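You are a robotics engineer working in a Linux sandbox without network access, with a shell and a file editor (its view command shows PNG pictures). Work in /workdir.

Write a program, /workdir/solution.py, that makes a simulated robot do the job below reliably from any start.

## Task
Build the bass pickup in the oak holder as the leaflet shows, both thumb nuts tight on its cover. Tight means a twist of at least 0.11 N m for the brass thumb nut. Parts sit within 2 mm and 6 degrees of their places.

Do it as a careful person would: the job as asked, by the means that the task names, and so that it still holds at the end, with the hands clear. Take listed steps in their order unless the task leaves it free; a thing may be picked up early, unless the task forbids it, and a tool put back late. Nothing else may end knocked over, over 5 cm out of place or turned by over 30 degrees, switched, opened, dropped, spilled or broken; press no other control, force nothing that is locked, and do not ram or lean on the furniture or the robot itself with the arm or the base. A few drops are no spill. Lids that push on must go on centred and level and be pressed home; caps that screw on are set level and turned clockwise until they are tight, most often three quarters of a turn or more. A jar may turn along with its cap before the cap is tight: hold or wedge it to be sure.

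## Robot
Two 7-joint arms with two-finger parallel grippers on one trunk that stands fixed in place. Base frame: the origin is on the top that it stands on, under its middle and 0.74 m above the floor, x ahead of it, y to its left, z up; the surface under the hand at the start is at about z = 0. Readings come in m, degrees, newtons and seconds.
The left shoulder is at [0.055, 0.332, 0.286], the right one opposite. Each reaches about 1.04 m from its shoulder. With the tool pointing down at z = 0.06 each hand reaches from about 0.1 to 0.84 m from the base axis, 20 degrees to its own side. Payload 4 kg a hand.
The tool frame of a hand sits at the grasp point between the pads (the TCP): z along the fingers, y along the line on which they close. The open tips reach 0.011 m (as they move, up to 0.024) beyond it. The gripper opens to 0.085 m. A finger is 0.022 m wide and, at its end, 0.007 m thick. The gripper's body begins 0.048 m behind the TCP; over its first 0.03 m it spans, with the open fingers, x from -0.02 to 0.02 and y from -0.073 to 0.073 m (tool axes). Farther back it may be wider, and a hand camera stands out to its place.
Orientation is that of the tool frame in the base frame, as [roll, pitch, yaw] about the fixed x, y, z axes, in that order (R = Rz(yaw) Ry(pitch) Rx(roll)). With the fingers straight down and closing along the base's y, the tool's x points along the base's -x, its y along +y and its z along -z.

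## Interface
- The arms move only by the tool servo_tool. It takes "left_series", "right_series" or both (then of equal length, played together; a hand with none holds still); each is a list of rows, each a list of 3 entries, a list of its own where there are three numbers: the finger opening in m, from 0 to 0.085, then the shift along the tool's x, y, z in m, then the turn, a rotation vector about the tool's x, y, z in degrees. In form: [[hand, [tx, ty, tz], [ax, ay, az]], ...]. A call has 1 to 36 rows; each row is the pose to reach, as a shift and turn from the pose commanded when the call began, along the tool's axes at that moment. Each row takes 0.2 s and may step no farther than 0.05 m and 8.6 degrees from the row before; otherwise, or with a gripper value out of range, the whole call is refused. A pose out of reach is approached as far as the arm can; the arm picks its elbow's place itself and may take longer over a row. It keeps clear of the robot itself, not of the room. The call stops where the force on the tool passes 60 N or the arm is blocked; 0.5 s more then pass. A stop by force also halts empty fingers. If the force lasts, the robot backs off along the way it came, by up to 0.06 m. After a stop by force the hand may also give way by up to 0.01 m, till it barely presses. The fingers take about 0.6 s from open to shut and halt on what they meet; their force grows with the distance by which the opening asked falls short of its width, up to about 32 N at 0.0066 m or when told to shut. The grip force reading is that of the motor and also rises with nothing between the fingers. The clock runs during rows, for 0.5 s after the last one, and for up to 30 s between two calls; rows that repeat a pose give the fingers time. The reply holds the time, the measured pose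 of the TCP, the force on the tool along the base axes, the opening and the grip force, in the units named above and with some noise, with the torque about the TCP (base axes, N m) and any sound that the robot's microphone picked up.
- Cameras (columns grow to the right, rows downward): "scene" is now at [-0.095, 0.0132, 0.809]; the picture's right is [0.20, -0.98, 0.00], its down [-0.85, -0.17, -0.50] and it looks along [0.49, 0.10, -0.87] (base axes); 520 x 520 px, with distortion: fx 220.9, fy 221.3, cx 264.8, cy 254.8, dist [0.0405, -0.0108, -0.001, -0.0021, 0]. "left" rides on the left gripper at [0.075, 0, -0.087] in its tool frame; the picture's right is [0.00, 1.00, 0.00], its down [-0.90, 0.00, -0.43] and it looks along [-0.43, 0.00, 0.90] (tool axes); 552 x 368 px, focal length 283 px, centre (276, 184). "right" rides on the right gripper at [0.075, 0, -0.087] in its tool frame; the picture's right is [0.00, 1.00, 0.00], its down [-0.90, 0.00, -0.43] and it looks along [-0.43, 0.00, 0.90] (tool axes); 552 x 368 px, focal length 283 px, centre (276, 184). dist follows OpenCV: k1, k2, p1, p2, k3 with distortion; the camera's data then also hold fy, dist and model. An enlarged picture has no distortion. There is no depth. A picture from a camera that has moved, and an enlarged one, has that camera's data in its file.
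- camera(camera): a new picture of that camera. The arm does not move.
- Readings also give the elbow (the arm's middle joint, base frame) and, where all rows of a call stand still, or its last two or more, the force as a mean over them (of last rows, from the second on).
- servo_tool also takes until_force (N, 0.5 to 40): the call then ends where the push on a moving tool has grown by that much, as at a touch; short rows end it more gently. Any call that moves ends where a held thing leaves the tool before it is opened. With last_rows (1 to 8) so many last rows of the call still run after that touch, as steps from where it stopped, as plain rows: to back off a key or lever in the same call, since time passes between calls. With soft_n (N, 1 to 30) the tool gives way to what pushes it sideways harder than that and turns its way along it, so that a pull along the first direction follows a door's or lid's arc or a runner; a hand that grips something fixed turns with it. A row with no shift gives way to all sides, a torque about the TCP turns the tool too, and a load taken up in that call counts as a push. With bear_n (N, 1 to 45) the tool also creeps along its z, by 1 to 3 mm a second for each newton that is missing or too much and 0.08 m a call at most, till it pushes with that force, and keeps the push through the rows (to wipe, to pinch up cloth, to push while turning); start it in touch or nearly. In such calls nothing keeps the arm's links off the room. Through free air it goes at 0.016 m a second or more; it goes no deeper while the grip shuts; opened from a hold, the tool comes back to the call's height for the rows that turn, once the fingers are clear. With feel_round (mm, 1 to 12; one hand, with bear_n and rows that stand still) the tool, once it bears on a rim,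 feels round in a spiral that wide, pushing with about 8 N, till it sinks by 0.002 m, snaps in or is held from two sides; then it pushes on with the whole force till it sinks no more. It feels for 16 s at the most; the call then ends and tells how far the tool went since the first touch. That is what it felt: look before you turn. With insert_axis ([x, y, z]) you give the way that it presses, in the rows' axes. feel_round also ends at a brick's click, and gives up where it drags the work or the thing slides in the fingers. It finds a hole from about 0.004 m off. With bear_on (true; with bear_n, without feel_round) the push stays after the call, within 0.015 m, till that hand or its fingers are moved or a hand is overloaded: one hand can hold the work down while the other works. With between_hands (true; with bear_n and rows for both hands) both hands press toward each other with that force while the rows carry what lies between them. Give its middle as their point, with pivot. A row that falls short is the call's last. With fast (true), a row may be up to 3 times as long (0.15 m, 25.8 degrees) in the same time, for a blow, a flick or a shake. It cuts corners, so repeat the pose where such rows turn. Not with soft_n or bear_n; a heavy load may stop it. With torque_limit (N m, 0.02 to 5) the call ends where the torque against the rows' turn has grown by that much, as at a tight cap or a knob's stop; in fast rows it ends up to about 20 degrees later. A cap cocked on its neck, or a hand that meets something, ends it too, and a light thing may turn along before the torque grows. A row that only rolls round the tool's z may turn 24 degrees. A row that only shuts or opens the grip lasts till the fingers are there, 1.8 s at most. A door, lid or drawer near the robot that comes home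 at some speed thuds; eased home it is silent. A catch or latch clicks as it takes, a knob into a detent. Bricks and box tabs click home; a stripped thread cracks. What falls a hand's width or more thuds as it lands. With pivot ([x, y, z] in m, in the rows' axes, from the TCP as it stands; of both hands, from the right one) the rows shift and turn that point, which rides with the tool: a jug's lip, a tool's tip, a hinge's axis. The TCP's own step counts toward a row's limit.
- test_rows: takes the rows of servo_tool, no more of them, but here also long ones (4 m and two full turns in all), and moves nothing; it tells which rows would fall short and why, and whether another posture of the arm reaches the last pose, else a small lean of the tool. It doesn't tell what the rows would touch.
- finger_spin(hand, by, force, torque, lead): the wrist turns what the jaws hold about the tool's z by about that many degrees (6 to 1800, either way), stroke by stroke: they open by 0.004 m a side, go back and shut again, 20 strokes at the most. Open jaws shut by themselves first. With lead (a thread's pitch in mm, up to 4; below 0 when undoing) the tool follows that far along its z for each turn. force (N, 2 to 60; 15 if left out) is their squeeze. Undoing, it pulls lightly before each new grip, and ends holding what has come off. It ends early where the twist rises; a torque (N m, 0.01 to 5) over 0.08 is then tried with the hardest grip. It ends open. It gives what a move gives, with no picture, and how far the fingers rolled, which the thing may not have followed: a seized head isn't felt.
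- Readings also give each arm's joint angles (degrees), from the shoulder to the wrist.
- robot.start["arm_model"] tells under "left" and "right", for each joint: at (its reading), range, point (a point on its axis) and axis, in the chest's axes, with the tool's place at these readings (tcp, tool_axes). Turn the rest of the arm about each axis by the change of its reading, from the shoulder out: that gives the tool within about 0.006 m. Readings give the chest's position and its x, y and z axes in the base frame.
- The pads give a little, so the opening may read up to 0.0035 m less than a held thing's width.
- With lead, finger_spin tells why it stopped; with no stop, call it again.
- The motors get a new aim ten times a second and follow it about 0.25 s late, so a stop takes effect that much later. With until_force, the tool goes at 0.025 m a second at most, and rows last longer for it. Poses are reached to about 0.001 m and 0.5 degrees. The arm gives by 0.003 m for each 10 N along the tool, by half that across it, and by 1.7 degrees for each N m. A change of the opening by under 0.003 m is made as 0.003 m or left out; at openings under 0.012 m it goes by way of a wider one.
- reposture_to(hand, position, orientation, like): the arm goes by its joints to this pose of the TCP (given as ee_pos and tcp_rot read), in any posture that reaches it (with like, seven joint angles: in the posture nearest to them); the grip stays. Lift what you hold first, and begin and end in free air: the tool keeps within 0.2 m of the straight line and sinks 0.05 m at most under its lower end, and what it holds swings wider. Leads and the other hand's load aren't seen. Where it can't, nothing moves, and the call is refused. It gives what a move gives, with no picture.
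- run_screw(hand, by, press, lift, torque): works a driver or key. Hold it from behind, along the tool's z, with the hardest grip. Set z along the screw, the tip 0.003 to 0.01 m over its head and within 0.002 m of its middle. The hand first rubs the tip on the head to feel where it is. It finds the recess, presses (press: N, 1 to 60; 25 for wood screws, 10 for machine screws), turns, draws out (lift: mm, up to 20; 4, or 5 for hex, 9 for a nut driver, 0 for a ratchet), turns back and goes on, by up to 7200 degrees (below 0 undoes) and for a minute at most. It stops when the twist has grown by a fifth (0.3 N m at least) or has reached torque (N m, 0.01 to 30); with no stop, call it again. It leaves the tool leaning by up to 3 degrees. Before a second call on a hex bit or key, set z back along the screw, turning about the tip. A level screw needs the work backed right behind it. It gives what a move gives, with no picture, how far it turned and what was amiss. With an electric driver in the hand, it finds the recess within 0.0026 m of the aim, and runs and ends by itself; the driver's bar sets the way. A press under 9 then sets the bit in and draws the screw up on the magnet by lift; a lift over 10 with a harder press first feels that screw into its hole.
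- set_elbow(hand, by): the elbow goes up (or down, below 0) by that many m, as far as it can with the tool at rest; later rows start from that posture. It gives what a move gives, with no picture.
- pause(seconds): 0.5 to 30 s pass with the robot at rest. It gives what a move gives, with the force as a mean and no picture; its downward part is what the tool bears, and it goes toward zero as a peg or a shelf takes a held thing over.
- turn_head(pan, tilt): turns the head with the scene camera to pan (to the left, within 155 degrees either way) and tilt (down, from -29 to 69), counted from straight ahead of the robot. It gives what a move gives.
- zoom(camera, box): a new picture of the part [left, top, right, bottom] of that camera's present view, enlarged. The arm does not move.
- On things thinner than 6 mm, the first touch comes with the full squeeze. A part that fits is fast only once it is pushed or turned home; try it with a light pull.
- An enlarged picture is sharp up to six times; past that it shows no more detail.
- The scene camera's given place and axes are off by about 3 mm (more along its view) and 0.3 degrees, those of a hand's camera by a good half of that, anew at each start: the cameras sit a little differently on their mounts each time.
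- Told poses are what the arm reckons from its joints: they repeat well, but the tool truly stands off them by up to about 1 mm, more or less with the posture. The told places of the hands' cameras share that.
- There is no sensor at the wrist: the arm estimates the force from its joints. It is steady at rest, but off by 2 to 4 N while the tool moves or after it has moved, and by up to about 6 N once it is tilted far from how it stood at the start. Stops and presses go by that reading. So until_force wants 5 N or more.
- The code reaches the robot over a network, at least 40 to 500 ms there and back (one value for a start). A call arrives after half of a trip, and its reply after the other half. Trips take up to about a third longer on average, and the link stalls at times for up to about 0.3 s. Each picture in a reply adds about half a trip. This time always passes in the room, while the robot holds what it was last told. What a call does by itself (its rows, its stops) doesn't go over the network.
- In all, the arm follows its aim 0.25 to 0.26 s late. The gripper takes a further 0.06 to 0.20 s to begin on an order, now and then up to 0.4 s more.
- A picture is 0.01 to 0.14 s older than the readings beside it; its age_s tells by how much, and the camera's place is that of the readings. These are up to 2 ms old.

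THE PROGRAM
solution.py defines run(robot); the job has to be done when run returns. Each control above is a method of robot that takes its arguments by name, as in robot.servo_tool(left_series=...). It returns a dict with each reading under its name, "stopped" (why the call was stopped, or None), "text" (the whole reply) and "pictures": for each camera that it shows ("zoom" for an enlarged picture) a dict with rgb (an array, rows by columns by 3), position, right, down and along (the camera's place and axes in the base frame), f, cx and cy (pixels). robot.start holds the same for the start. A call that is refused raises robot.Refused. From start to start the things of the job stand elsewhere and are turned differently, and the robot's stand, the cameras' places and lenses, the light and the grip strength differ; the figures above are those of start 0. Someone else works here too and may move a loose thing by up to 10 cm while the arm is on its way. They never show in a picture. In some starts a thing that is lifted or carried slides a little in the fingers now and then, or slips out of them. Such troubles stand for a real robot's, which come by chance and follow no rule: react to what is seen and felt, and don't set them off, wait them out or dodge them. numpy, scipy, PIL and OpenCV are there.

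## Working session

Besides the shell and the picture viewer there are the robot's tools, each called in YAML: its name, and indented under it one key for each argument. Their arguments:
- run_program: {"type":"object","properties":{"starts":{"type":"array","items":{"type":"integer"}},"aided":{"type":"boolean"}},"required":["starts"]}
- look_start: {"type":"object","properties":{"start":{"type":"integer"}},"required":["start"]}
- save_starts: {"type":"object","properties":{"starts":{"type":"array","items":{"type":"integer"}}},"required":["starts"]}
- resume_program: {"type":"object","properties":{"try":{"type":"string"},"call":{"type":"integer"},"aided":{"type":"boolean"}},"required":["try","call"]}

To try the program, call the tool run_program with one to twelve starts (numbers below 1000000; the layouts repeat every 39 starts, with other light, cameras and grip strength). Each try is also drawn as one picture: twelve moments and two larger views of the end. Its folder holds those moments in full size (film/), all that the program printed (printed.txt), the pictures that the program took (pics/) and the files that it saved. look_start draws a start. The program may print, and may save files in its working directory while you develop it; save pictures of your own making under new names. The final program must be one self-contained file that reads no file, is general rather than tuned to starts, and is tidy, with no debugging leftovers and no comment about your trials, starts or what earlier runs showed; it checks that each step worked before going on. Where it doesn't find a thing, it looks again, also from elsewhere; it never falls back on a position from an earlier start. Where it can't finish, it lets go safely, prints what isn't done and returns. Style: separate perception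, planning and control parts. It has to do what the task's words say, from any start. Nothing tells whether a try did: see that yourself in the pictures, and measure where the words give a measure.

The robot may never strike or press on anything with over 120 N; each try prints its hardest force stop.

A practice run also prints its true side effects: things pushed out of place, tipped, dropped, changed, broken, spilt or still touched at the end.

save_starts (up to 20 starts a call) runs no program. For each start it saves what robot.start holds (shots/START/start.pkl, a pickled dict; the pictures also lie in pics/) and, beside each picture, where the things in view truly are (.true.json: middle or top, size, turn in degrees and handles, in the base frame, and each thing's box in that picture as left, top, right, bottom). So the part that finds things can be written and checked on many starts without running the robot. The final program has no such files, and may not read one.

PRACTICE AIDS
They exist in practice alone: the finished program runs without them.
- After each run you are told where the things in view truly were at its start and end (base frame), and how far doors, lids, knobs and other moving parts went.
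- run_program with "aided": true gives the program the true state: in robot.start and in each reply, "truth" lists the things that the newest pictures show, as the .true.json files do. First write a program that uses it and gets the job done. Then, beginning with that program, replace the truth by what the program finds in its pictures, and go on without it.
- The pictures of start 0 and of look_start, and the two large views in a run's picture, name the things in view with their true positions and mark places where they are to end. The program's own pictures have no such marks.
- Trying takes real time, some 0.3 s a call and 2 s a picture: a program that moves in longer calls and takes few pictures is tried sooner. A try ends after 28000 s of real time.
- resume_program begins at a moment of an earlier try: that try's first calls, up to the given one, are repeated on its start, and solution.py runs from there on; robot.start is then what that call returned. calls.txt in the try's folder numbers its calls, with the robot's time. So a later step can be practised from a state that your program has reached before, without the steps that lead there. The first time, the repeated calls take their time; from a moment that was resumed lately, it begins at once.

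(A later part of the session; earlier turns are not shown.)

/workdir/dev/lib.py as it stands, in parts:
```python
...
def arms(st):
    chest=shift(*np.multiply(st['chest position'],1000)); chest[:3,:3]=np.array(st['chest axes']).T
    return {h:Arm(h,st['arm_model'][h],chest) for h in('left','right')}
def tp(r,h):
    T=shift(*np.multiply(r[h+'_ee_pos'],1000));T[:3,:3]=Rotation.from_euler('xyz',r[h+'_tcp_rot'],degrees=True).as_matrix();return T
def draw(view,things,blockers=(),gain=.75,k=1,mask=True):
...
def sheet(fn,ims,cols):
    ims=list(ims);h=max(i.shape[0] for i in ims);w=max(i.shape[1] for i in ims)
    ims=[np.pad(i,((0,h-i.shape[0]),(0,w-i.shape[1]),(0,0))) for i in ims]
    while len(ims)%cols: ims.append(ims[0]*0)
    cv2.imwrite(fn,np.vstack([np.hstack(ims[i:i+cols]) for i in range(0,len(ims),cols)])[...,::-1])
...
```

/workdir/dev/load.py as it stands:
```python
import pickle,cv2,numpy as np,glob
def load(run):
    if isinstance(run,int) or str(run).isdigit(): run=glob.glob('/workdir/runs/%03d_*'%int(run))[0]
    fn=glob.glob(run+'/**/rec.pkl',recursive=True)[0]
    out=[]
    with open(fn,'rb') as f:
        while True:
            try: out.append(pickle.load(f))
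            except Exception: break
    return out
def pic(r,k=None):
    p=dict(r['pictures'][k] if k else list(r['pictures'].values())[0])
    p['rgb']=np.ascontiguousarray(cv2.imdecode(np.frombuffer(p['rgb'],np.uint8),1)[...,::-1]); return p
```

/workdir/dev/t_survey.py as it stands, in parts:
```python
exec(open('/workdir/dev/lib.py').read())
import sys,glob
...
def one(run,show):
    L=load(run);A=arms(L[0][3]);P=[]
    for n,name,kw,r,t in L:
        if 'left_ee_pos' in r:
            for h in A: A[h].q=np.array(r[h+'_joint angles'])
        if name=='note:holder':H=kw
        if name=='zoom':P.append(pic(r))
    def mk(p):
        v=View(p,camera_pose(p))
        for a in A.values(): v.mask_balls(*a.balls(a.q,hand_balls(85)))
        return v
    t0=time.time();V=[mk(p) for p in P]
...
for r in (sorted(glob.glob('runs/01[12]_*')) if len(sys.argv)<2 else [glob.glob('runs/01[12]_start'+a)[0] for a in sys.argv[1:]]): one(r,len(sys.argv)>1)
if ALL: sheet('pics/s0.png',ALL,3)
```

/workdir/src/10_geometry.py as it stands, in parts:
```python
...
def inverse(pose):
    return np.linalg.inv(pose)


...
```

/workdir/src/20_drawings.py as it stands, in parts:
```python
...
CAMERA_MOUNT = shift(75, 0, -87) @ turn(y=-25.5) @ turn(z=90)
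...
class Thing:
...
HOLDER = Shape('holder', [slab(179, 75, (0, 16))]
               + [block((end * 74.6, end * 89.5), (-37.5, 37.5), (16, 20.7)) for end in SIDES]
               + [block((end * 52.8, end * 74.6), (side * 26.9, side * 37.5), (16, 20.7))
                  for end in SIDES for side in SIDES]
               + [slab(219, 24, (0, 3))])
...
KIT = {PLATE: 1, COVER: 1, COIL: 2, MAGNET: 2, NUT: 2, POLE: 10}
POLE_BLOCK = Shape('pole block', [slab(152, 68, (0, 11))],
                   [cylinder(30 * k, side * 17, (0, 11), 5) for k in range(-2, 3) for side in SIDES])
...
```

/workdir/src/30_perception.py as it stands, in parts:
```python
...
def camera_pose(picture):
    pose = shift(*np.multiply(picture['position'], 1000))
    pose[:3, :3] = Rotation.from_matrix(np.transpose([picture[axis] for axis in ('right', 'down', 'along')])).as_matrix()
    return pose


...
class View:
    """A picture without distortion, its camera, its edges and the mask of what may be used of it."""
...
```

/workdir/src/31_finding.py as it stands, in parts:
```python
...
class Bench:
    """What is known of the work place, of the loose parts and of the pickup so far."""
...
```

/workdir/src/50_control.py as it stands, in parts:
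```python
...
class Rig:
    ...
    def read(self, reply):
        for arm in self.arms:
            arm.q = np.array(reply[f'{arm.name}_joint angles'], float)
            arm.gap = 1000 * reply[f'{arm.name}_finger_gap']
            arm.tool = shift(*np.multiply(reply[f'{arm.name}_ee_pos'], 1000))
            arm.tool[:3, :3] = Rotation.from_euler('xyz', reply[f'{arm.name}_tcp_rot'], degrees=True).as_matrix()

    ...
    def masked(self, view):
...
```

run_program:
  starts: [0,1,3,4]
  aided: true

```text
start 0: the program ran to its end; ended at 93 s after 56 calls; force stops 0; side effects: none; picture: runs/014_start0/film.png
truly, at the start (base frame, m): pickup base plate middle [0.435, 0.107, 0.019], turned -110.0 degrees; bar magnet middle [0.21, 0.035, 0.003], turned -63.0 degrees; wound coil middle [0.139, 0.186, 0.007], turned -84.0 degrees; bar magnet middle [0.535, -0.226, 0.003], turned 123.0 degrees; wound coil middle [0.541, 0.365, 0.007], turned -73.0 degrees; steel pole middle [0.353, 0.367, 0.01], turned 124.0 degrees; steel pole middle [0.229, -0.016, 0.005], turned -155.0 degrees; steel pole middle [0.407, 0.223, 0.01], turned 45.0 degrees; steel pole middle [0.224, 0.171, 0.01], turned 97.0 degrees; steel pole middle [0.469, -0.044, 0.01], turned -91.0 degrees; steel pole middle [0.394, 0.364, 0.01], turned -124.0 degrees; steel pole middle [0.329, 0.238, 0.01], turned 164.0 degrees; steel pole middle [0.239, 0.141, 0.01], turned 56.0 degrees; steel pole middle [0.173, 0.38, 0.01], turned -134.0 degrees; steel pole middle [0.373, 0.29, 0.01], turned 69.0 degrees; pickup cover middle [0.402, -0.153, 0.012], turned -40.0 degrees
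truly, at the end (base frame, m): pickup base plate middle [0.334, 0.077, 0.035], turned -90.0 degrees; bar magnet middle [0.21, 0.035, 0.003], turned -63.0 degrees; wound coil middle [0.139, 0.186, 0.007], turned -84.0 degrees; bar magnet middle [0.535, -0.226, 0.003], turned 123.0 degrees; wound coil middle [0.541, 0.365, 0.007], turned -73.0 degrees; steel pole middle [0.353, 0.367, 0.01], turned 124.0 degrees; steel pole middle [0.229, -0.016, 0.005], turned -155.0 degrees; steel pole middle [0.407, 0.223, 0.01], turned 45.0 degrees; steel pole middle [0.224, 0.171, 0.01], turned 97.0 degrees; steel pole middle [0.469, -0.044, 0.01], turned -91.0 degrees; steel pole middle [0.394, 0.364, 0.01], turned -124.0 degrees; steel pole middle [0.329, 0.238, 0.01], turned 164.0 degrees; steel pole middle [0.239, 0.141, 0.01], turned 56.0 degrees; steel pole middle [0.173, 0.38, 0.01], turned -134.0 degrees; steel pole middle [0.373, 0.29, 0.01], turned 69.0 degrees; pickup cover middle [0.402, -0.153, 0.012], turned -40.0 degrees
Giving up: the base plate could not be put in: the base plate cannot be got at.
Not done: base plate, far magnet, near magnet, far coil, near coil, far pole 1, far pole 2, far pole 3, far pole 4, far pole 5, near pole 1, near pole 2, near pole 3, near pole 4, near pole 5, cover, right thumb nut, left thumb nut.
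setbacks: 39 the base plate does not sit right; 41 the base plate cannot be got at; 43 the base plate cannot be got at; 44 the base plate cannot be got at; 45 the base plate cannot be got at; 46 the base plate cannot be got at; 47 the base plate cannot be got at; 48 the base plate cannot be got at (14)
real time 68 cpu 29

start 1: the program ran to its end; ended at 148 s after 82 calls; force stops 0; side effects: none; picture: runs/014_start1/film.png
truly, at the start (base frame, m): pickup base plate middle [0.118, -0.078, 0.019], turned 90.0 degrees; bar magnet middle [0.474, -0.067, 0.003], turned -96.0 degrees; wound coil middle [0.444, 0.084, 0.007], turned 32.0 degrees; bar magnet middle [0.532, -0.18, 0.003], turned -107.0 degrees; wound coil middle [0.415, 0.235, 0.007], turned -102.0 degrees; steel pole middle [0.462, 0.247, 0.01], turned 123.0 degrees; steel pole middle [0.263, 0.081, 0.01], turned 129.0 degrees; steel pole middle [0.503, 0.331, 0.01], turned 3.0 degrees; steel pole middle [0.258, 0.135, 0.01], turned 126.0 degrees; steel pole middle [0.346, 0.302, 0.01], turned 114.0 degrees; steel pole middle [0.291, -0.031, 0.01], turned -112.0 degrees; steel pole middle [0.179, 0.046, 0.01], turned -135.0 degrees; steel pole middle [0.353, 0.238, 0.01], turned 151.0 degrees; pickup cover middle [0.298, -0.138, 0.012], turned -112.0 degrees; brass thumb nut middle [0.19, 0.387, 0.006], turned 122.0 degrees; brass thumb nut middle [0.336, -0.246, 0.006], turned 12.0 degrees
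truly, at the end (base frame, m): pickup base plate middle [0.335, 0.078, 0.035], turned -90.0 degrees; bar magnet middle [0.474, -0.067, 0.003], turned -96.0 degrees; wound coil middle [0.414, -0.183, 0.007], turned 0.0 degrees; bar magnet middle [0.532, -0.18, 0.003], turned -107.0 degrees; wound coil middle [0.415, 0.235, 0.007], turned -102.0 degrees; steel pole middle [0.462, 0.247, 0.01], turned 123.0 degrees; steel pole middle [0.263, 0.081, 0.01], turned 129.0 degrees; steel pole middle [0.503, 0.331, 0.01], turned 3.0 degrees; steel pole middle [0.258, 0.135, 0.01], turned 126.0 degrees; steel pole middle [0.346, 0.302, 0.01], turned 114.0 degrees; steel pole middle [0.291, -0.031, 0.01], turned -112.0 degrees; steel pole middle [0.179, 0.046, 0.01], turned -135.0 degrees; steel pole middle [0.353, 0.238, 0.01], turned 151.0 degrees; pickup cover middle [0.298, -0.138, 0.012], turned -112.0 degrees; brass thumb nut middle [0.19, 0.387, 0.006], turned 122.0 degrees
Giving up: the base plate could not be put in: the base plate cannot be got at.
Not done: base plate, far magnet, near magnet, far coil, near coil, far pole 1, far pole 2, far pole 3, far pole 4, far pole 5, near pole 1, near pole 2, near pole 3, near pole 4, near pole 5, cover, right thumb nut, left thumb nut.
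setbacks: 40 the base plate does not sit right; 42 the base plate cannot be got at; 55 the pole has gone from its place; 57 the base plate cannot be got at; 59 the pole has gone from its place; 61 the base plate cannot be got at; 63 the pole has gone from its place; 65 the base plate cannot be got at (13)
real time 86 cpu 29

start 3: the program ran to its end; ended at 938 s after 618 calls; force stops 0; side effects: none; picture: runs/014_start3/film.png
truly, at the start (base frame, m): pickup base plate middle [0.133, 0.059, 0.019], turned -133.0 degrees; bar magnet middle [0.438, 0.047, 0.003], turned 22.0 degrees; wound coil middle [0.388, 0.427, 0.007], turned -87.0 degrees; bar magnet middle [0.429, -0.058, 0.003], turned 37.0 degrees; wound coil middle [0.481, 0.467, 0.007], turned -55.0 degrees; steel pole middle [0.438, 0.198, 0.01], turned 177.0 degrees; steel pole middle [0.369, 0.304, 0.01], turned 143.0 degrees; steel pole middle [0.333, 0.379, 0.01], turned -7.0 degrees; steel pole middle [0.395, 0.118, 0.01], turned -77.0 degrees; steel pole middle [0.325, 0.321, 0.01], turned 144.0 degrees; steel pole middle [0.277, 0.123, 0.01], turned 152.0 degrees; pickup cover middle [0.307, -0.034, 0.012], turned -83.0 degrees; brass thumb nut middle [0.399, 0.255, 0.006], turned -177.0 degrees; pole block middle [0.259, 0.392, 0.006], turned -90.0 degrees; pickup leaflet middle [0.618, 0.177, 0.133], turned -90.0 degrees; burnt valve middle [0.296, -0.251, 0.063], turned -105.0 degrees
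truly, at the end (base frame, m): pickup base plate middle [0.335, 0.177, 0.035], turned -90.0 degrees; wound coil middle [0.347, 0.177, 0.035], turned -90.0 degrees; bar magnet middle [0.323, 0.177, 0.024], turned 90.0 degrees; wound coil middle [0.323, 0.176, 0.035], turned -90.0 degrees; steel pole middle [0.346, 0.177, 0.037], turned 168.0 degrees; steel pole middle [0.347, 0.195, 0.037], turned 114.0 degrees; steel pole middle [0.393, 0.016, 0.01], turned 3.0 degrees; steel pole middle [0.323, 0.158, 0.037], turned 12.0 degrees; steel pole middle [0.346, 0.159, 0.037], turned -148.0 degrees; steel pole middle [0.323, 0.14, 0.037], turned 125.0 degrees; steel pole middle [0.346, 0.141, 0.037], turned -122.0 degrees; pickup cover middle [0.307, -0.034, 0.012], turned -83.0 degrees; brass thumb nut middle [0.399, 0.255, 0.006], turned -177.0 degrees
Giving up: the near pole 2 could not be put in: the near pole 2 does not go in.
Not done: near pole 2, near pole 3, near pole 4, near pole 5, cover, right thumb nut, left thumb nut.
setbacks: 85 the far coil does not sit right; 100 the far coil does not sit right; 115 the far coil does not sit right; 130 the far coil does not sit right; 145 the far coil does not sit right; 160 the far coil does not sit right; 300 the near pole 2 does not sit right; 302 the pole has gone from its place (18)
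real time 552 cpu 82

start 4: the program ran to its end; ended at 280 s after 119 calls; force stops 0; side effects: none; picture: runs/014_start4/film.png
truly, at the start (base frame, m): pickup base plate middle [0.181, 0.228, 0.019], turned -37.0 degrees; bar magnet middle [0.424, 0.31, 0.003], turned -120.0 degrees; wound coil middle [0.431, 0.497, 0.007], turned -175.0 degrees; bar magnet middle [0.542, 0.239, 0.003], turned -69.0 degrees; wound coil middle [0.375, 0.709, 0.007], turned -11.0 degrees; steel pole middle [0.333, 0.627, 0.01], turned 92.0 degrees; steel pole middle [0.463, 0.557, 0.01], turned -99.0 degrees; steel pole middle [0.259, 0.409, 0.01], turned -81.0 degrees; steel pole middle [0.365, 0.642, 0.01], turned 164.0 degrees; steel pole middle [0.412, 0.658, 0.01], turned 112.0 degrees; steel pole middle [0.399, 0.411, 0.01], turned -75.0 degrees; brass thumb nut middle [0.262, 0.461, 0.006], turned 141.0 degrees; brass thumb nut middle [0.263, 0.508, 0.006], turned -131.0 degrees; burnt valve middle [0.296, 0.049, 0.063], turned -105.0 degrees; burnt valve middle [0.296, -0.015, 0.063], turned -55.0 degrees; output valve middle [0.242, 0.049, 0.063], turned -62.0 degrees
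truly, at the end (base frame, m): pickup base plate middle [0.116, 0.383, 0.019], turned -45.0 degrees; bar magnet middle [0.424, 0.31, 0.003], turned -120.0 degrees; wound coil middle [0.431, 0.497, 0.007], turned -175.0 degrees; bar magnet middle [0.542, 0.239, 0.003], turned -69.0 degrees; wound coil middle [0.375, 0.709, 0.007], turned -11.0 degrees; steel pole middle [0.088, 0.591, 0.01], turned -19.0 degrees; steel pole middle [0.333, 0.627, 0.01], turned 92.0 degrees; steel pole middle [0.463, 0.557, 0.01], turned -99.0 degrees; steel pole middle [0.259, 0.409, 0.01], turned -81.0 degrees; steel pole middle [0.365, 0.642, 0.01], turned 164.0 degrees; steel pole middle [0.412, 0.658, 0.01], turned 112.0 degrees; steel pole middle [0.399, 0.411, 0.01], turned -75.0 degrees; pickup cover middle [0.332, 0.217, 0.012], turned -180.0 degrees; brass thumb nut middle [0.262, 0.461, 0.006], turned 141.0 degrees; brass thumb nut middle [0.263, 0.508, 0.006], turned -131.0 degrees
Giving up: the base plate could not be put in: the base plate cannot be got at.
Not done: base plate, far magnet, near magnet, far coil, near coil, far pole 1, far pole 2, far pole 3, far pole 4, far pole 5, near pole 1, near pole 2, near pole 3, near pole 4, near pole 5, cover, right thumb nut, left thumb nut.
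setbacks: 43 the right arm was stopped: stopped (right hand): the held thing left the tool; the commanded pose is now the measured one; 43 the base plate is not in the fingers; 98 reposture_to was refused: it found no way there; nothing moved; 107 the base plate cannot be got at; 108 the base plate cannot be got at; 109 the base plate cannot be got at; 110 the base plate cannot be got at; 111 the base plate cannot be got at (13)
real time 157 cpu 59
```

```bash
cd /workdir; cut -c1-260 runs/014_start0/log.txt | head -50; echo; grep -n -v observe runs/014_start3/log.txt | cut -c1-200 | sed -n 1,75p
```

```text
  13   1.7 observe gone [] new ['magnet@[213.6, 16.5, 3.5] h117 up1.00 s0.69', 'thumb nut@[237.9, -183.3, 6.0] h-0 up1.00 s0.63']
  14   2.5 observe gone ['magnet@[213.6, 16.5, 3.5] h117 up1.00 s0.69'] new ['coil@[133.3, 186.2, 7.0] h96 up1.00 s0.63', 'magnet@[203.9, 35.7, 3.5] h117 up1.00 s0.82', 'pole@[233.4, 140.5, 9.5] h-0 up1.00 s0.45', 'pole@[218.3, 170.2, 9.5] h-0 up1.00 s0.53']
  15   3.2 observe gone [] new ['thumb nut@[141.3, 299.4, 6.0] h0 up1.00 s0.61', 'pole@[323.6, 237.7, 9.5] h-0 up1.00 s0.61', 'pole@[346.9, 366.3, 9.5] h-0 up1.00 s0.58', 'pole@[367.0, 289.8, 9.5] h-0 up1.00 s0.57']
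  16   4.1 observe gone [] new ['cover@[397.3, -153.6, 11.8] h140 up1.00 s0.81', 'magnet@[529.8, -226.2, 3.5] h123 up1.00 s0.88', 'pole@[464.1, -44.5, 9.5] h0 up1.00 s0.49']
  17   5.7 observe gone [] new ['base plate@[429.7, 106.5, 18.5] h70 up1.00 s0.57', 'pole@[401.5, 223.2, 9.5] h-0 up1.00 s0.54']
  18   6.8 observe gone [] new ['coil@[534.3, 365.0, 7.0] h107 up1.00 s0.55', 'pole@[388.1, 363.5, 9.5] h-0 up1.00 s0.57']
  19   7.5 observe gone [] new []
  20   8.7 observe gone [] new []
  21  10.0 observe gone [] new []
  24  10.1 look_at [[328.5, 76.7, 0.0], 250] -> view
  24  10.1 register True d=[0.8, -5.5, 1.1, 0.1, -0.2, -0.1]
  24  10.1 survey [333.9, 77.5, 1.1, 0.3, -0.1, 90.1] leaflet 0.92 block 0.54 {'base plate': 1, 'cover': 1, 'coil': 2, 'magnet': 2, 'thumb nut': 2, 'pole': 8}
  24  11.5 fetching [base plate@[435.1, 107.3, 18.5] h70 up1.00 s0.57, Move(right [435.1, 107.3, 21.0] tilt0 yaw70 gap69 c0.4)]
  26  12.5 observe gone [] new []
  26  13.9 fetching [base plate@[434.4, 106.6, 18.9] h70 up1.00 s0.58, Move(right [434.4, 106.6, 21.3] tilt0 yaw70 gap69 c0.0)]
  28  13.9 lower -0.6 err [-0.4  0.2]
  32  14.0 held [0.6, 0.1, 0.9, -0.0, 0.5, 0.1] s0.52
  32  14.0 register False d=[0.0, 0.0, 0.0, 0.0, -0.0, 0.0]
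  32  14.0 bring [base plate] -> Move(right [334.1, 76.5, 37.1] tilt1 yaw90 gap57 c0.1)
  34  14.0 lower -0.3 err [-0.1 -0.3]
  35  14.0 lower 0.6 err [-0.1 -0.2]
  39  14.1 register True d=[0.1, -0.1, 0.3, -0.1, 0.0, 0.0]
  39  14.1 accept False last fit [0.4, -0.4, 2.0, -0.0, 0.1, -0.1] s0.62
  39  14.1 !! SETBACK base plate the base plate does not sit right
  39  15.3 fetching [base plate@[334.4, 77.9, 37.9] h90 up1.00 s0.62, Move(right [334.4, 77.9, 40.3] tilt0 yaw90 gap69 c2.7)]
  41  16.1 observe gone ['pole@[238.8, 141.3, 9.5] h-0 up1.00 s0.49'] new []
  41  16.2 fetching [None, None]
  41  16.2 !! SETBACK base plate the base plate cannot be got at
  41  16.2 fetching [None, None]
  41  16.2 fetching [None, None]
  43  16.3 look_at [[334.6, 78.1, 18.5]] -> view
  43  17.1 observe gone ['pole@[224.0, 171.1, 9.5] h0 up1.00 s0.53'] new []
  43  17.1 !! SETBACK base plate the base plate cannot be got at
  43  17.2 fetching [None, None]
  43  17.2 fetching [None, None]
  44  17.2 look_at [[334.7, 78.0, 18.6]] -> view
  44  18.2 observe gone [] new []
  44  18.2 !! SETBACK base plate the base plate cannot be got at
  44  18.2 fetching [None, None]
  44  18.3 fetching [None, None]
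  45  18.3 look_at [[334.6, 77.5, 18.5]] -> view
  45  19.1 observe gone [] new ['pole@[224.3, 170.6, 9.5] h0 up1.00 s0.46']
  45  19.1 !! SETBACK base plate the base plate cannot be got at
  45  19.2 fetching [None, None]
  45  19.2 fetching [None, None]
  46  19.3 look_at [[334.6, 77.6, 18.5]] -> view
  46  20.1 observe gone [] new []
  46  20.1 !! SETBACK base plate the base plate cannot be got at
  46  20.2 fetching [None, None]
  46  20.2 fetching [None, None]

10:  25  10.5 look_at [[338.7, 168.9, 0.0], 250] -> view
11:  25  10.5 register True d=[8.0, 4.8, 0.2, 0.4, 0.1, 0.2]
12:  25  10.5 survey [333.9, 177.0, 0.2, 0.2, 0.4, 89.9] leaflet 0.78 block 0.52 {'base plate': 1, 'cover': 1, 'coil': 2, 'magnet': 2, 'thumb nut': 1, 'pole': 10}
13:  25  11.2 fetching [base plate@[133.4, 60.5, 18.4] h46 up1.00 s0.60, Move(right [144.5, 72.1, 20.9] tilt0 yaw46 gap69 c3.0)]
15:  27  12.4 fetching [base plate@[133.4, 60.5, 18.4] h46 up1.00 s0.60, Move(right [144.5, 72.1, 20.9] tilt0 yaw46 gap69 c2.5)]
16:  29  12.4 lower -0.6 err [ 0.1 -0.6]
17:  33  12.5 held [-1.6, 0.0, 0.7, 0.0, 0.9, 0.3] s0.43
18:  33  12.5 register True d=[0.4, -0.1, 1.2, -0.4, -0.0, 0.0]
19:  33  12.5 remeasure holder off=
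20:  33  12.6 bring [base plate] -> Move(right [334.2, 194.6, 37.9] tilt1 yaw90 gap57 c0.2)
21:  35  12.6 lower -0.7 err [-0.2  0.3]
22:  36  12.6 lower 0.7 err [-0.2 -0.4]
23:  40  12.6 register True d=[0.1, 0.2, -0.6, 0.0, -0.3, -0.1]
24:  40  12.7 remeasure base plate off=[-0.3, -0.2, 0.0, -0.0, 0.0, -0.0]
25:  40  12.7 accept True last fit [0.2, -0.1, 1.7, 0.0, 0.1, -0.0] s0.52
26:  40  12.7 attempt == base plate done
27:  40  13.2 fetching [magnet@[436.6, 47.0, 3.5] h21 up1.00 s0.82, Move(right [436.6, 47.0, 27.3] tilt0 yaw21 gap31 c0.7)]
29:  42  14.0 fetching [magnet@[437.8, 46.9, 3.6] h22 up1.00 s0.64, Move(right [437.8, 46.9, 27.4] tilt0 yaw22 gap31 c0.0)]
30:  44  14.0 lower -0.2 err [-0.3  0.1]
31:  48  14.1 held [-0.5, -0.0, -0.7, 0.0, 0.2, -0.0] s0.79
32:  48  14.1 register True d=[-0.1, -0.1, 0.4, -0.2, 0.0, -0.2]
33:  48  14.2 remeasure base plate off=[-0.3, -0.1, 0.0, -0.0, 0.0, -0.1]
34:  48  14.2 bring [far magnet] -> Move(right [345.8, 177.2, 49.2] tilt0 yaw90 gap19 c0.2)
35:  50  14.2 lower -0.8 err [-0.4  0. ]
36:  51  14.2 lower 0.6 err [-0.3  0.2]
37:  55  14.3 register True d=[0.5, -0.3, 0.4, 0.2, -0.0, 0.2]
38:  55  14.3 remeasure far magnet off=[-0.0, 0.1, -0.0, 0.0, -0.0, -0.0]
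39:  55  14.3 accept True last fit [-0.1, 0.2, -0.1, 0.5, 0.1, -0.1] s0.81
40:  55  14.3 attempt == far magnet done
41:  55  14.8 fetching [magnet@[427.3, -57.1, 3.5] h36 up1.00 s0.88, Move(right [427.3, -57.1, 27.3] tilt0 yaw36 gap31 c0.6)]
43:  57  15.9 fetching [magnet@[428.8, -57.8, 3.5] h37 up1.00 s0.65, Move(right [428.8, -57.8, 27.3] tilt0 yaw37 gap31 c0.0)]
44:  59  15.9 lower 0.3 err [ 0.2 -0.2]
45:  63  16.0 held [-0.5, -0.1, -0.5, 0.0, 0.1, -0.1] s0.74
46:  63  16.1 register True d=[-0.3, 0.2, -0.1, 0.2, -0.0, 0.2]
47:  63  16.1 remeasure base plate off=[-0.4, -0.2, 0.0, -0.0, 0.0, -0.1]
48:  63  16.1 bring [near magnet] -> Move(right [322.5, 177.4, 49.3] tilt0 yaw90 gap19 c0.1)
49:  65  16.1 lower -0.7 err [0.2 0.6]
50:  66  16.1 lower 0.3 err [-0.   0.6]
51:  70  16.2 register True d=[0.1, 0.2, -0.0, -0.2, -0.1, -0.1]
52:  70  16.2 remeasure near magnet off=[0.0, -0.0, -0.0, 0.0, -0.0, -0.1]
53:  70  16.2 accept True last fit [-0.2, 0.0, -0.5, 0.5, 0.2, -0.2] s0.85
54:  70  16.2 attempt == near magnet done
55:  70  17.2 fetching [coil@[388.6, 424.9, 6.9] h93 up1.00 s0.59, Move(right [390.1, 392.8, 29.9] tilt20 yaw93 gap39 c9.7)]
57:  72  18.7 fetching [coil@[387.7, 426.5, 7.2] h93 up1.00 s0.47, Move(right [389.5, 394.4, 30.1] tilt20 yaw93 gap39 c9.3)]
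58:  74  18.7 lower -0.3 err [-0.5 -0.2]
59:  78  18.8 held [0.4, 0.4, 0.1, 1.9, -0.5, -0.1] s0.50
60:  78  18.9 register True d=[-1.1, 0.1, -0.4, -0.0, 0.4, -0.2]
61:  78  18.9 remeasure base plate off=[-0.4, -0.2, 0.0, -0.0, 0.0, -0.1]
62:  78  18.9 bring [far coil] -> Move(right [345.4, 143.9, 58.1] tilt19 yaw91 gap27 c4.0)
63:  80  18.9 lower 0.0 err [-0.1  0.1]
64:  81  18.9 lower 1.0 err [-0.1  0.4]
65:  85  19.0 register True d=[0.1, -0.4, 0.3, -0.2, 0.0, 0.1]
66:  85  19.0 accept False last fit [-0.0, 0.3, 0.7, 2.4, -1.9, 0.1] s0.60
67:  85  19.0 !! SETBACK far coil the far coil does not sit right
68:  85  20.3 fetching [coil@[346.3, 176.1, 35.9] h90 up1.00 s0.60, Move(right [346.3, 176.1, 60.3] tilt0 yaw90 gap39 c0.6)]
70:  87  21.9 fetching [coil@[345.8, 177.2, 36.0] h90 up1.00 s0.53, Move(right [345.8, 177.2, 60.4] tilt0 yaw90 gap39 c0.0)]
71:  89  21.9 lower -0.5 err [ 0.1 -0.1]
72:  93  22.0 held [-0.3, 0.4, -0.1, 0.1, 1.1, 0.1] s0.43
73:  93  22.0 register True d=[0.4, 0.2, 0.0, -0.1, -0.2, -0.1]
74:  93  22.0 remeasure base plate off=[-0.7, -0.2, 0.0, -0.0, 0.0, -0.1]
75:  93  22.1 bring [far coil] -> Move(right [345.3, 176.7, 59.8] tilt-1 yaw90 gap27 c0.7)
76:  95  22.1 lower -0.4 err [0.  0.5]
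77:  96  22.1 lower 1.8 err [0.2 0.3]
78: 100  22.2 register True d=[-0.2, -0.0, -0.4, 0.3, -0.2, 0.1]
79: 100  22.2 accept False last fit [0.5, 0.3, 1.4, 1.6, -0.8, -0.3] s0.57
80: 100  22.2 !! SETBACK far coil the far coil does not sit right
81: 100  23.2 fetching [coil@[346.0, 176.3, 36.3] h90 up1.00 s0.57, Move(right [346.0, 176.3, 60.7] tilt0 yaw90 gap39 c0.1)]
83: 102  24.8 fetching [coil@[346.0, 176.3, 36.2] h89 up1.00 s0.51, Move(right [346.0, 176.3, 60.6] tilt0 yaw89 gap39 c0.0)]
84: 104  24.8 lower -0.5 err [ 0.1 -0. ]
85: 108  24.9 held [-0.0, 0.4, -1.1, 0.7, 0.6, 0.3] s0.45
86: 108  25.0 register True d=[-0.3, -0.1, 0.4, -0.2, 0.2, -0.0]
87: 108  25.0 remeasure base plate off=[-0.8, -0.2, 0.0, -0.0, 0.0, 0.0]
88: 108  25.0 bring [far coil] -> Move(right [345.4, 175.8, 60.8] tilt-0 yaw90 gap27 c0.6)
89: 110  25.0 lower -0.8 err [-0.2 -0.1]
90: 111  25.0 lower 1.6 err [-0.3  0.6]
```

```bash
cd /workdir; cat >> dev/lib.py <<'E'
SH={s.name:s for s in list(KIT)+[HOLDER,POLE_BLOCK]}
class Run:
    def __init__(s,name):
        s.L=load(name if '/' in name else 'runs/'+name.replace('_','_start'));s.calls={n:(name,kw,r) for n,name,kw,r,t in s.L if not name.startswith('note')}
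        s.states=[(n,kw) for n,name,kw,r,t in s.L if name=='note:state'];s.fits=[(n,kw) for n,name,kw,r,t in s.L if name=='note:fit']
        s.cam={h:a[0] for h,a in s.states[0][1]['blob']['arms'].items()} if s.states else {'left':CAMERA_MOUNT,'right':CAMERA_MOUNT}
    def reading(s,n):
        while 'left_ee_pos' not in s.calls[n][2]: n-=1
        return s.calls[n][2]
    def view(s,n,mask=True):
        name,kw,r=s.calls[n];p=pic(r);h=kw['camera'];A=arms(s.calls[0][2]);rd=s.reading(n)
        for k,a in A.items(): a.q=np.array(rd[k+'_joint angles']);a.gap=1000*rd[k+'_finger_gap'];a.tool=tp(rd,k)
        if h=='scene': v=View(p,camera_pose(p))
        else: A[h].tool=camera_pose(p)@inverse(CAMERA_MOUNT);v=View(p,A[h].tool@s.cam[h]);v.tool=A[h].tool;v.gap=A[h].gap
        class R: arms=list(A.values())
        return Rig.masked(R,v) if mask else v
    def bench(s,n):
        b=[kw for m,kw in s.states if m<n][-1]['blob'];B=Bench(Thing(HOLDER,b['frame']));B.frame=b['frame']
        for seat,p in zip(B.seats,b['seats']): seat.pose=p
        B.pole_block.pose=b['block'];B.leaflet.pose=b['leaflet'];B.cells=b['cells'];B.doubt=b['doubt'].copy();B.loose=[Thing(SH[a],p,su) for a,p,su in b['loose']];return B
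    def truth(s,n,name=''):
        return [(t['name'],np.round(np.array(t['centre'])*1000,1).tolist(),t.get('turn'),t.get('tilt')) for t in s.calls[n][2].get('truth',[]) if name in t['name']]
def crop(im,uv,k=2,w=276,h=184):
    x,y=int(np.clip(uv[0]-w/2,0,im.shape[1]-w)),int(np.clip(uv[1]-h/2,0,im.shape[0]-h));return im[y:y+h,x:x+w]
E
cat > dev/show.py <<'E'
exec(open('/workdir/dev/lib.py').read())
# show.py run:call,call ...   draws the noted fits on the pictures
ims=[];k=float(sys.argv[1])
for a in sys.argv[2:]:
    r,ns=a.split(':');R=Run(r)
    for n in map(int,ns.split(',')):
        v=R.view(n);th=[Thing(SH[kw['shape']],kw['pose'],kw['support']) for m,kw in R.fits if m==n and kw['shape'] in SH]
        im=draw(v,th,k=k,gain=.6);cv2.putText(im,f'{r}:{n}',(5,15),0,.5,(255,0,0),1);ims.append(im)
sheet('pics/s0.png',ims,3 if k<1.3 else 2)
E
python3 dev/show.py 1.6 014_0:32,39 014_3:78,85; python3 -c "
exec(open('/workdir/dev/lib.py').read())
R=Run('014_3');print(R.calls[85][2]['truth'][0])"
```

```text
{'name': 'pickup base plate', 'centre': [0.334, 0.177, 0.035], 'size': [0.148, 0.052, 0.038], 'yaw': -90.0, 'tilt': 0, 'foot_top_z': [0.016, 0.054]}
```

View /workdir/pics/s0.png

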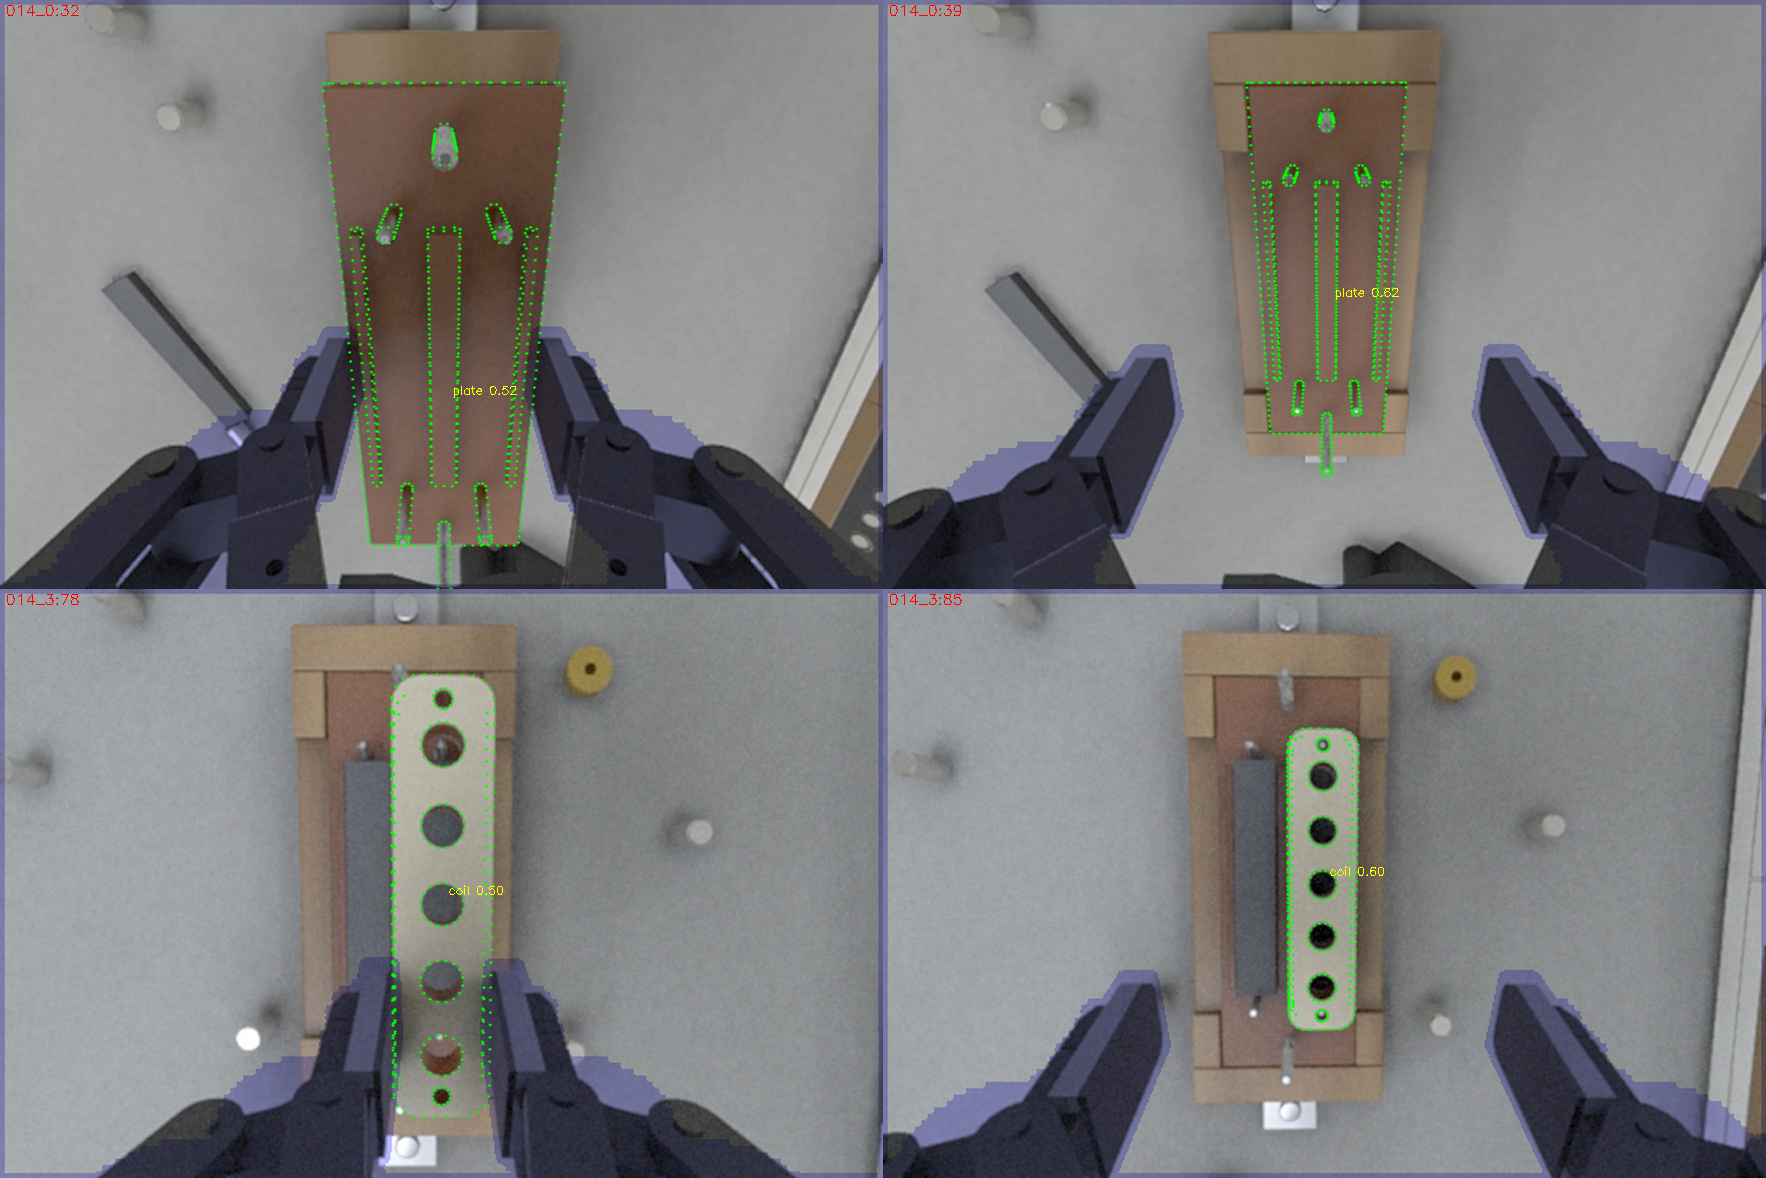

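```bash
cd /workdir; sed -n '/^ 2[0-9][0-9]/,$p' runs/014_start3/log.txt | cut -c1-190 | sed -n '28,130p' | grep -v "remeasure\|fetching"; echo; sed -n 10,60p runs/014_start4/log.txt | cut -c1-230
```

```text
 227  47.0 lower 0.1 err [ 0.  -0.2]
 231  47.1 held [0.4, 0.0, 0.0, -0.0, -0.5, 0.0] s0.64
 231  47.3 register False d=[0.0, 0.0, 0.0, 0.0, 0.0, -0.0]
 231  47.3 bring [far pole 3] -> Move(left [346.6, 177.0, 62.9] tilt-0 yaw-90 gap14 c0.7)
 233  47.3 lower 0.1 err [-0.1  0. ]
 234  47.3 lower 1.1 err [ 0.2 -0.2]
 238  47.5 register True d=[-0.1, 0.1, 0.3, 0.5, 0.2, -0.1]
 238  47.5 accept True last fit [0.0, -0.1, 0.3, 0.1, 0.1, 0.0] s0.62
 238  47.5 attempt == far pole 3 done
 240  48.7 observe gone [] new []
 242  49.1 lower 0.1 err [-0.  -0.2]
 246  49.2 held [0.0, 0.1, 0.0, 0.1, 0.1, -0.0] s0.63
 246  49.3 register False d=[0.0, 0.0, 0.0, -0.0, -0.0, -0.0]
 246  49.4 bring [far pole 4] -> Move(left [346.9, 195.1, 62.9] tilt0 yaw-90 gap14 c0.8)
 248  49.4 lower 0.2 err [-0.2 -0.2]
 249  49.4 lower 1.1 err [ 0.3 -0. ]
 253  49.6 register True d=[0.1, -0.1, 0.2, 0.0, 0.0, 0.0]
 253  49.6 accept True last fit [0.0, -0.0, 1.1, 0.0, 0.1, 0.0] s0.58
 253  49.6 attempt == far pole 4 done
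 255  51.0 observe gone [] new []
 257  51.9 observe gone [] new []
 259  52.5 lower -0.5 err [ 0.1 -0.1]
 263  52.6 held [0.2, 0.1, 0.3, 0.1, 0.4, -0.0] s0.52
 263  52.8 register True d=[-0.3, 0.1, 0.1, -0.0, 0.1, 0.1]
 263  52.8 bring [far pole 5] -> Move(left [346.9, 205.6, 61.5] tilt-19 yaw-90 gap14 c4.0)
 265  52.8 lower 0.2 err [0.1 0.1]
 266  52.8 lower 0.8 err [0.3 0.5]
 270  53.1 register True d=[-0.3, -0.0, 0.5, -0.5, 0.0, 0.0]
 270  53.1 accept True last fit [-0.0, -0.3, 0.7, 0.2, -0.0, -0.0] s0.51
 270  53.1 attempt == far pole 5 done
 272  53.9 observe gone [] new []
 274  54.4 lower -0.5 err [ 0.2 -0. ]
 278  54.5 held [-0.1, 0.1, -0.1, 0.0, 0.2, -0.0] s0.60
 278  54.7 register True d=[0.9, 0.4, -0.3, 0.4, -0.5, 0.1]
 278  54.7 bring [near pole 1] -> Move(left [322.1, 141.2, 63.8] tilt0 yaw-90 gap14 c0.5)
 280  54.7 lower -0.9 err [-0.4  0.5]
 281  54.7 lower 0.5 err [-0.1  0.8]
 285  55.0 register True d=[-0.4, -0.0, 0.2, 0.3, 0.2, -0.0]
 285  55.0 accept True last fit [0.0, -0.2, -0.7, 0.2, 0.1, 0.0] s0.55
 285  55.0 attempt == near pole 1 done
 287  56.0 observe gone [] new []
 289  56.6 lower 0.3 err [-0.5  0.2]
 293  56.7 held [0.9, 0.1, 0.2, 0.1, 0.4, -0.0] s0.59
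 293  56.8 register True d=[0.1, 0.1, -0.2, -0.1, 0.0, -0.1]
 293  56.9 bring [near pole 2] -> Move(left [322.3, 152.1, 62.4] tilt-19 yaw-90 gap14 c3.9)
 295  56.9 lower 0.2 err [ 0.1 -0.2]
 296  56.9 lower 0.6 err [ 0.2 -0.2]
 300  57.2 register True d=[0.3, 0.3, 0.1, 0.2, -0.0, -0.0]
 300  57.2 accept False last fit [-0.1, 0.4, 11.8, -0.2, -0.2, 0.0] s0.36
 300  57.2 !! SETBACK near pole 2 the near pole 2 does not sit right
 302  58.0 observe gone ['pole@[321.7, 159.3, 50.1] h90 up1.00 s0.36'] new []
 302  58.0 !! SETBACK near pole 2 the pole has gone from its place
 304  58.7 observe gone [] new []
 306  59.2 lower -0.0 err [ 0.  -0.1]
 310  59.3 held [0.4, 0.1, -0.0, 0.2, -0.1, 0.0] s0.59
 310  59.5 register True d=[0.1, -0.3, -0.1, 0.1, -0.3, 0.1]
 310  59.5 bring [near pole 2] -> Move(left [322.6, 159.6, 63.8] tilt-0 yaw-90 gap14 c0.7)
 312  59.5 lower 1.2 err [-0.   0.3]
 313  59.5 lower 15.7 err [0.4 0.4]
 315  59.6 held [-1.0, 0.0, 0.0, -0.0, 1.8, 0.0] s0.55
 315  59.7 register True d=[-0.3, -0.2, -0.1, -0.0, 0.1, 0.1]
 316  59.7 lower 0.8 err [ 0. -1.]
 317  59.7 lower 14.8 err [ 0.3 -1.7]
 319  59.8 held [-0.3, -0.0, 0.1, -0.0, -0.1, -0.0] s0.52
 319  60.0 register True d=[0.2, 0.2, -0.1, 0.0, -0.0, 0.0]
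 320  60.0 lower 0.3 err [-0.8 -0.1]
 321  60.0 lower 14.7 err [-1.2 -0.4]
 323  60.0 held [-0.0, -0.0, 0.1, 0.0, 0.1, -0.0] s0.46
 323  60.2 register True d=[-0.1, -0.1, 0.0, -0.1, 0.0, -0.0]
 324  60.2 lower 0.3 err [-0.1  0.3]
 325  60.2 lower 14.3 err [0.  0.7]
 327  60.2 held [-0.5, 0.0, 0.2, -0.0, 0.4, -0.0] s0.48
 327  60.4 register True d=[0.1, 0.2, 0.2, 0.0, -0.0, -0.0]
 328  60.4 lower -0.0 err [-0.5  0.5]
 329  60.4 lower 13.3 err [-0.2 -0.1]
 331  60.5 held [-0.0, 0.0, 0.2, -0.0, 0.6, -0.0] s0.51
 331  60.7 register True d=[0.1, -0.2, -0.3, 0.0, 0.0, -0.0]
 332  60.7 lower -0.1 err [-0.2  0.6]

  24  10.3 look_at [[335.5, 476.1, 0.0], 250] -> view
  24  10.4 register True d=[0.5, 3.0, 1.5, 0.0, 0.3, 0.2]
  24  10.4 survey [332.5, 476.6, 1.5, -0.2, 0.2, 90.3] leaflet 0.64 block 0.56 {'base plate': 1, 'cover': 0, 'coil': 2, 'magnet': 2, 'thumb nut': 2, 'pole': 7}
  24  10.7 fetching [base plate@[179.0, 226.4, 18.7] h143 up1.00 s0.57, Move(right [210.1, 203.0, 23.7] tilt20 yaw143 gap69 c8.7)]
  26  11.1 observe gone [] new []
  26  11.4 fetching [base plate@[180.1, 227.8, 18.8] h143 up1.00 s0.56, Move(right [211.4, 204.5, 23.7] tilt20 yaw143 gap69 c8.0)]
  28  11.4 lower -0.0 err [-0.4 -0. ]
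  35  11.5 held [-0.2, -0.1, 1.2, 0.2, -0.3, -0.3] s0.53
  35  11.5 register False d=[0.0, 0.0, -0.0, -0.0, 0.0, 0.0]
  43  12.3 !! SETBACK base plate the right arm was stopped: stopped (right hand): the held thing left the tool; the commanded pose is now the measured one
  43  12.3 !! SETBACK base plate the base plate is not in the fingers
  52  12.9 look_at [[132.3, 676.4, 8.0]] -> view
  52  13.4 observe gone [] new ['cover@[132.4, 455.8, 11.7] h162 up1.00 s0.44', 'pole@[76.7, 721.9, 9.5] h-0 up1.00 s0.49', 'pole@[171.2, 540.4, 9.5] h-0 up1.00 s0.55', 'pole@[88.6, 592.9, 9.5] h0 up1.00 s0.64']
  54  13.6 look_at [[92.6, 396.3, 8.0]] -> view
  54  14.4 observe gone [] new []
  56  14.8 look_at [[212.2, 776.4, 8.0]] -> view
  56  15.0 observe gone [] new []
  59  15.3 look_at [[52.7, 336.3, 8.0]] -> view
  59  15.9 observe gone [] new []
  61  16.2 look_at [[512.5, 456.8, 8.0]] -> view
  61  16.5 observe gone [] new []
  63  16.7 look_at [[52.7, 316.3, 8.0]] -> view
  63  17.1 observe gone [] new []
  65  17.2 look_at [[132.5, 536.4, 8.0]] -> view
  65  18.3 observe gone [] new ['magnet@[152.0, 473.0, 3.5] h164 up1.00 s0.61']
  67  18.5 look_at [[512.4, 576.8, 8.0]] -> view
  67  18.7 observe gone [] new []
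  69  18.8 look_at [[512.6, 376.8, 8.0]] -> view
  69  19.1 observe gone [] new []
  71  19.4 look_at [[52.7, 316.3, 8.0]] -> view
  71  19.8 observe gone [] new []
  74  19.9 look_at [[512.4, 556.8, 8.0]] -> view
  74  20.4 observe gone [] new []
  76  20.5 look_at [[512.6, 376.8, 8.0]] -> view
  76  21.0 observe gone ['pole@[398.4, 410.3, 9.5] h-0 up1.00 s0.54'] new []
  78  21.2 look_at [[392.6, 416.6, 8.0]] -> view
  78  22.2 observe gone [] new ['pole@[335.0, 374.9, 14.5] h0 up1.00 s0.54', 'pole@[399.8, 410.3, 9.5] h-0 up1.00 s0.52']
  80  22.4 look_at [[272.7, 336.5, 8.0]] -> view
  80  22.9 observe gone ['pole@[335.0, 374.9, 14.5] h0 up1.00 s0.54'] new []
  82  23.0 look_at [[332.6, 376.6, 8.0]] -> view
  82  23.7 observe gone ['pole@[259.3, 407.7, 9.5] h0 up1.00 s0.48'] new []
  84  23.8 look_at [[252.6, 396.5, 8.0]] -> view
  84  24.7 observe gone [] new ['pole@[259.5, 407.9, 9.5] h-0 up1.00 s0.51']
  86  24.8 look_at [[452.6, 396.7, 8.0]] -> view
  86  25.3 observe gone ['pole@[399.4, 410.0, 9.5] h-0 up1.00 s0.52'] new []
  88  25.5 look_at [[392.6, 416.6, 8.0]] -> view
  88  26.3 observe gone [] new ['pole@[334.2, 375.9, 9.5] h-0 up1.00 s0.64', 'pole@[399.4, 410.2, 9.5] h-1 up1.00 s0.52']
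  90  26.5 look_at [[132.6, 396.4, 8.0]] -> view
  90  27.1 observe gone ['magnet@[152.0, 473.0, 3.5] h164 up1.00 s0.61'] new ['base plate@[122.6, 384.1, 18.5] h131 up1.00 s0.44']
  90  28.1 fetching [None, None]
  90  28.2 fetching [cover@[149.7, 447.8, 11.7] h162 up1.00 s0.70, Move(left [159.4, 444.8, 26.6] tilt30 yaw162 gap68 c9.6)]
```

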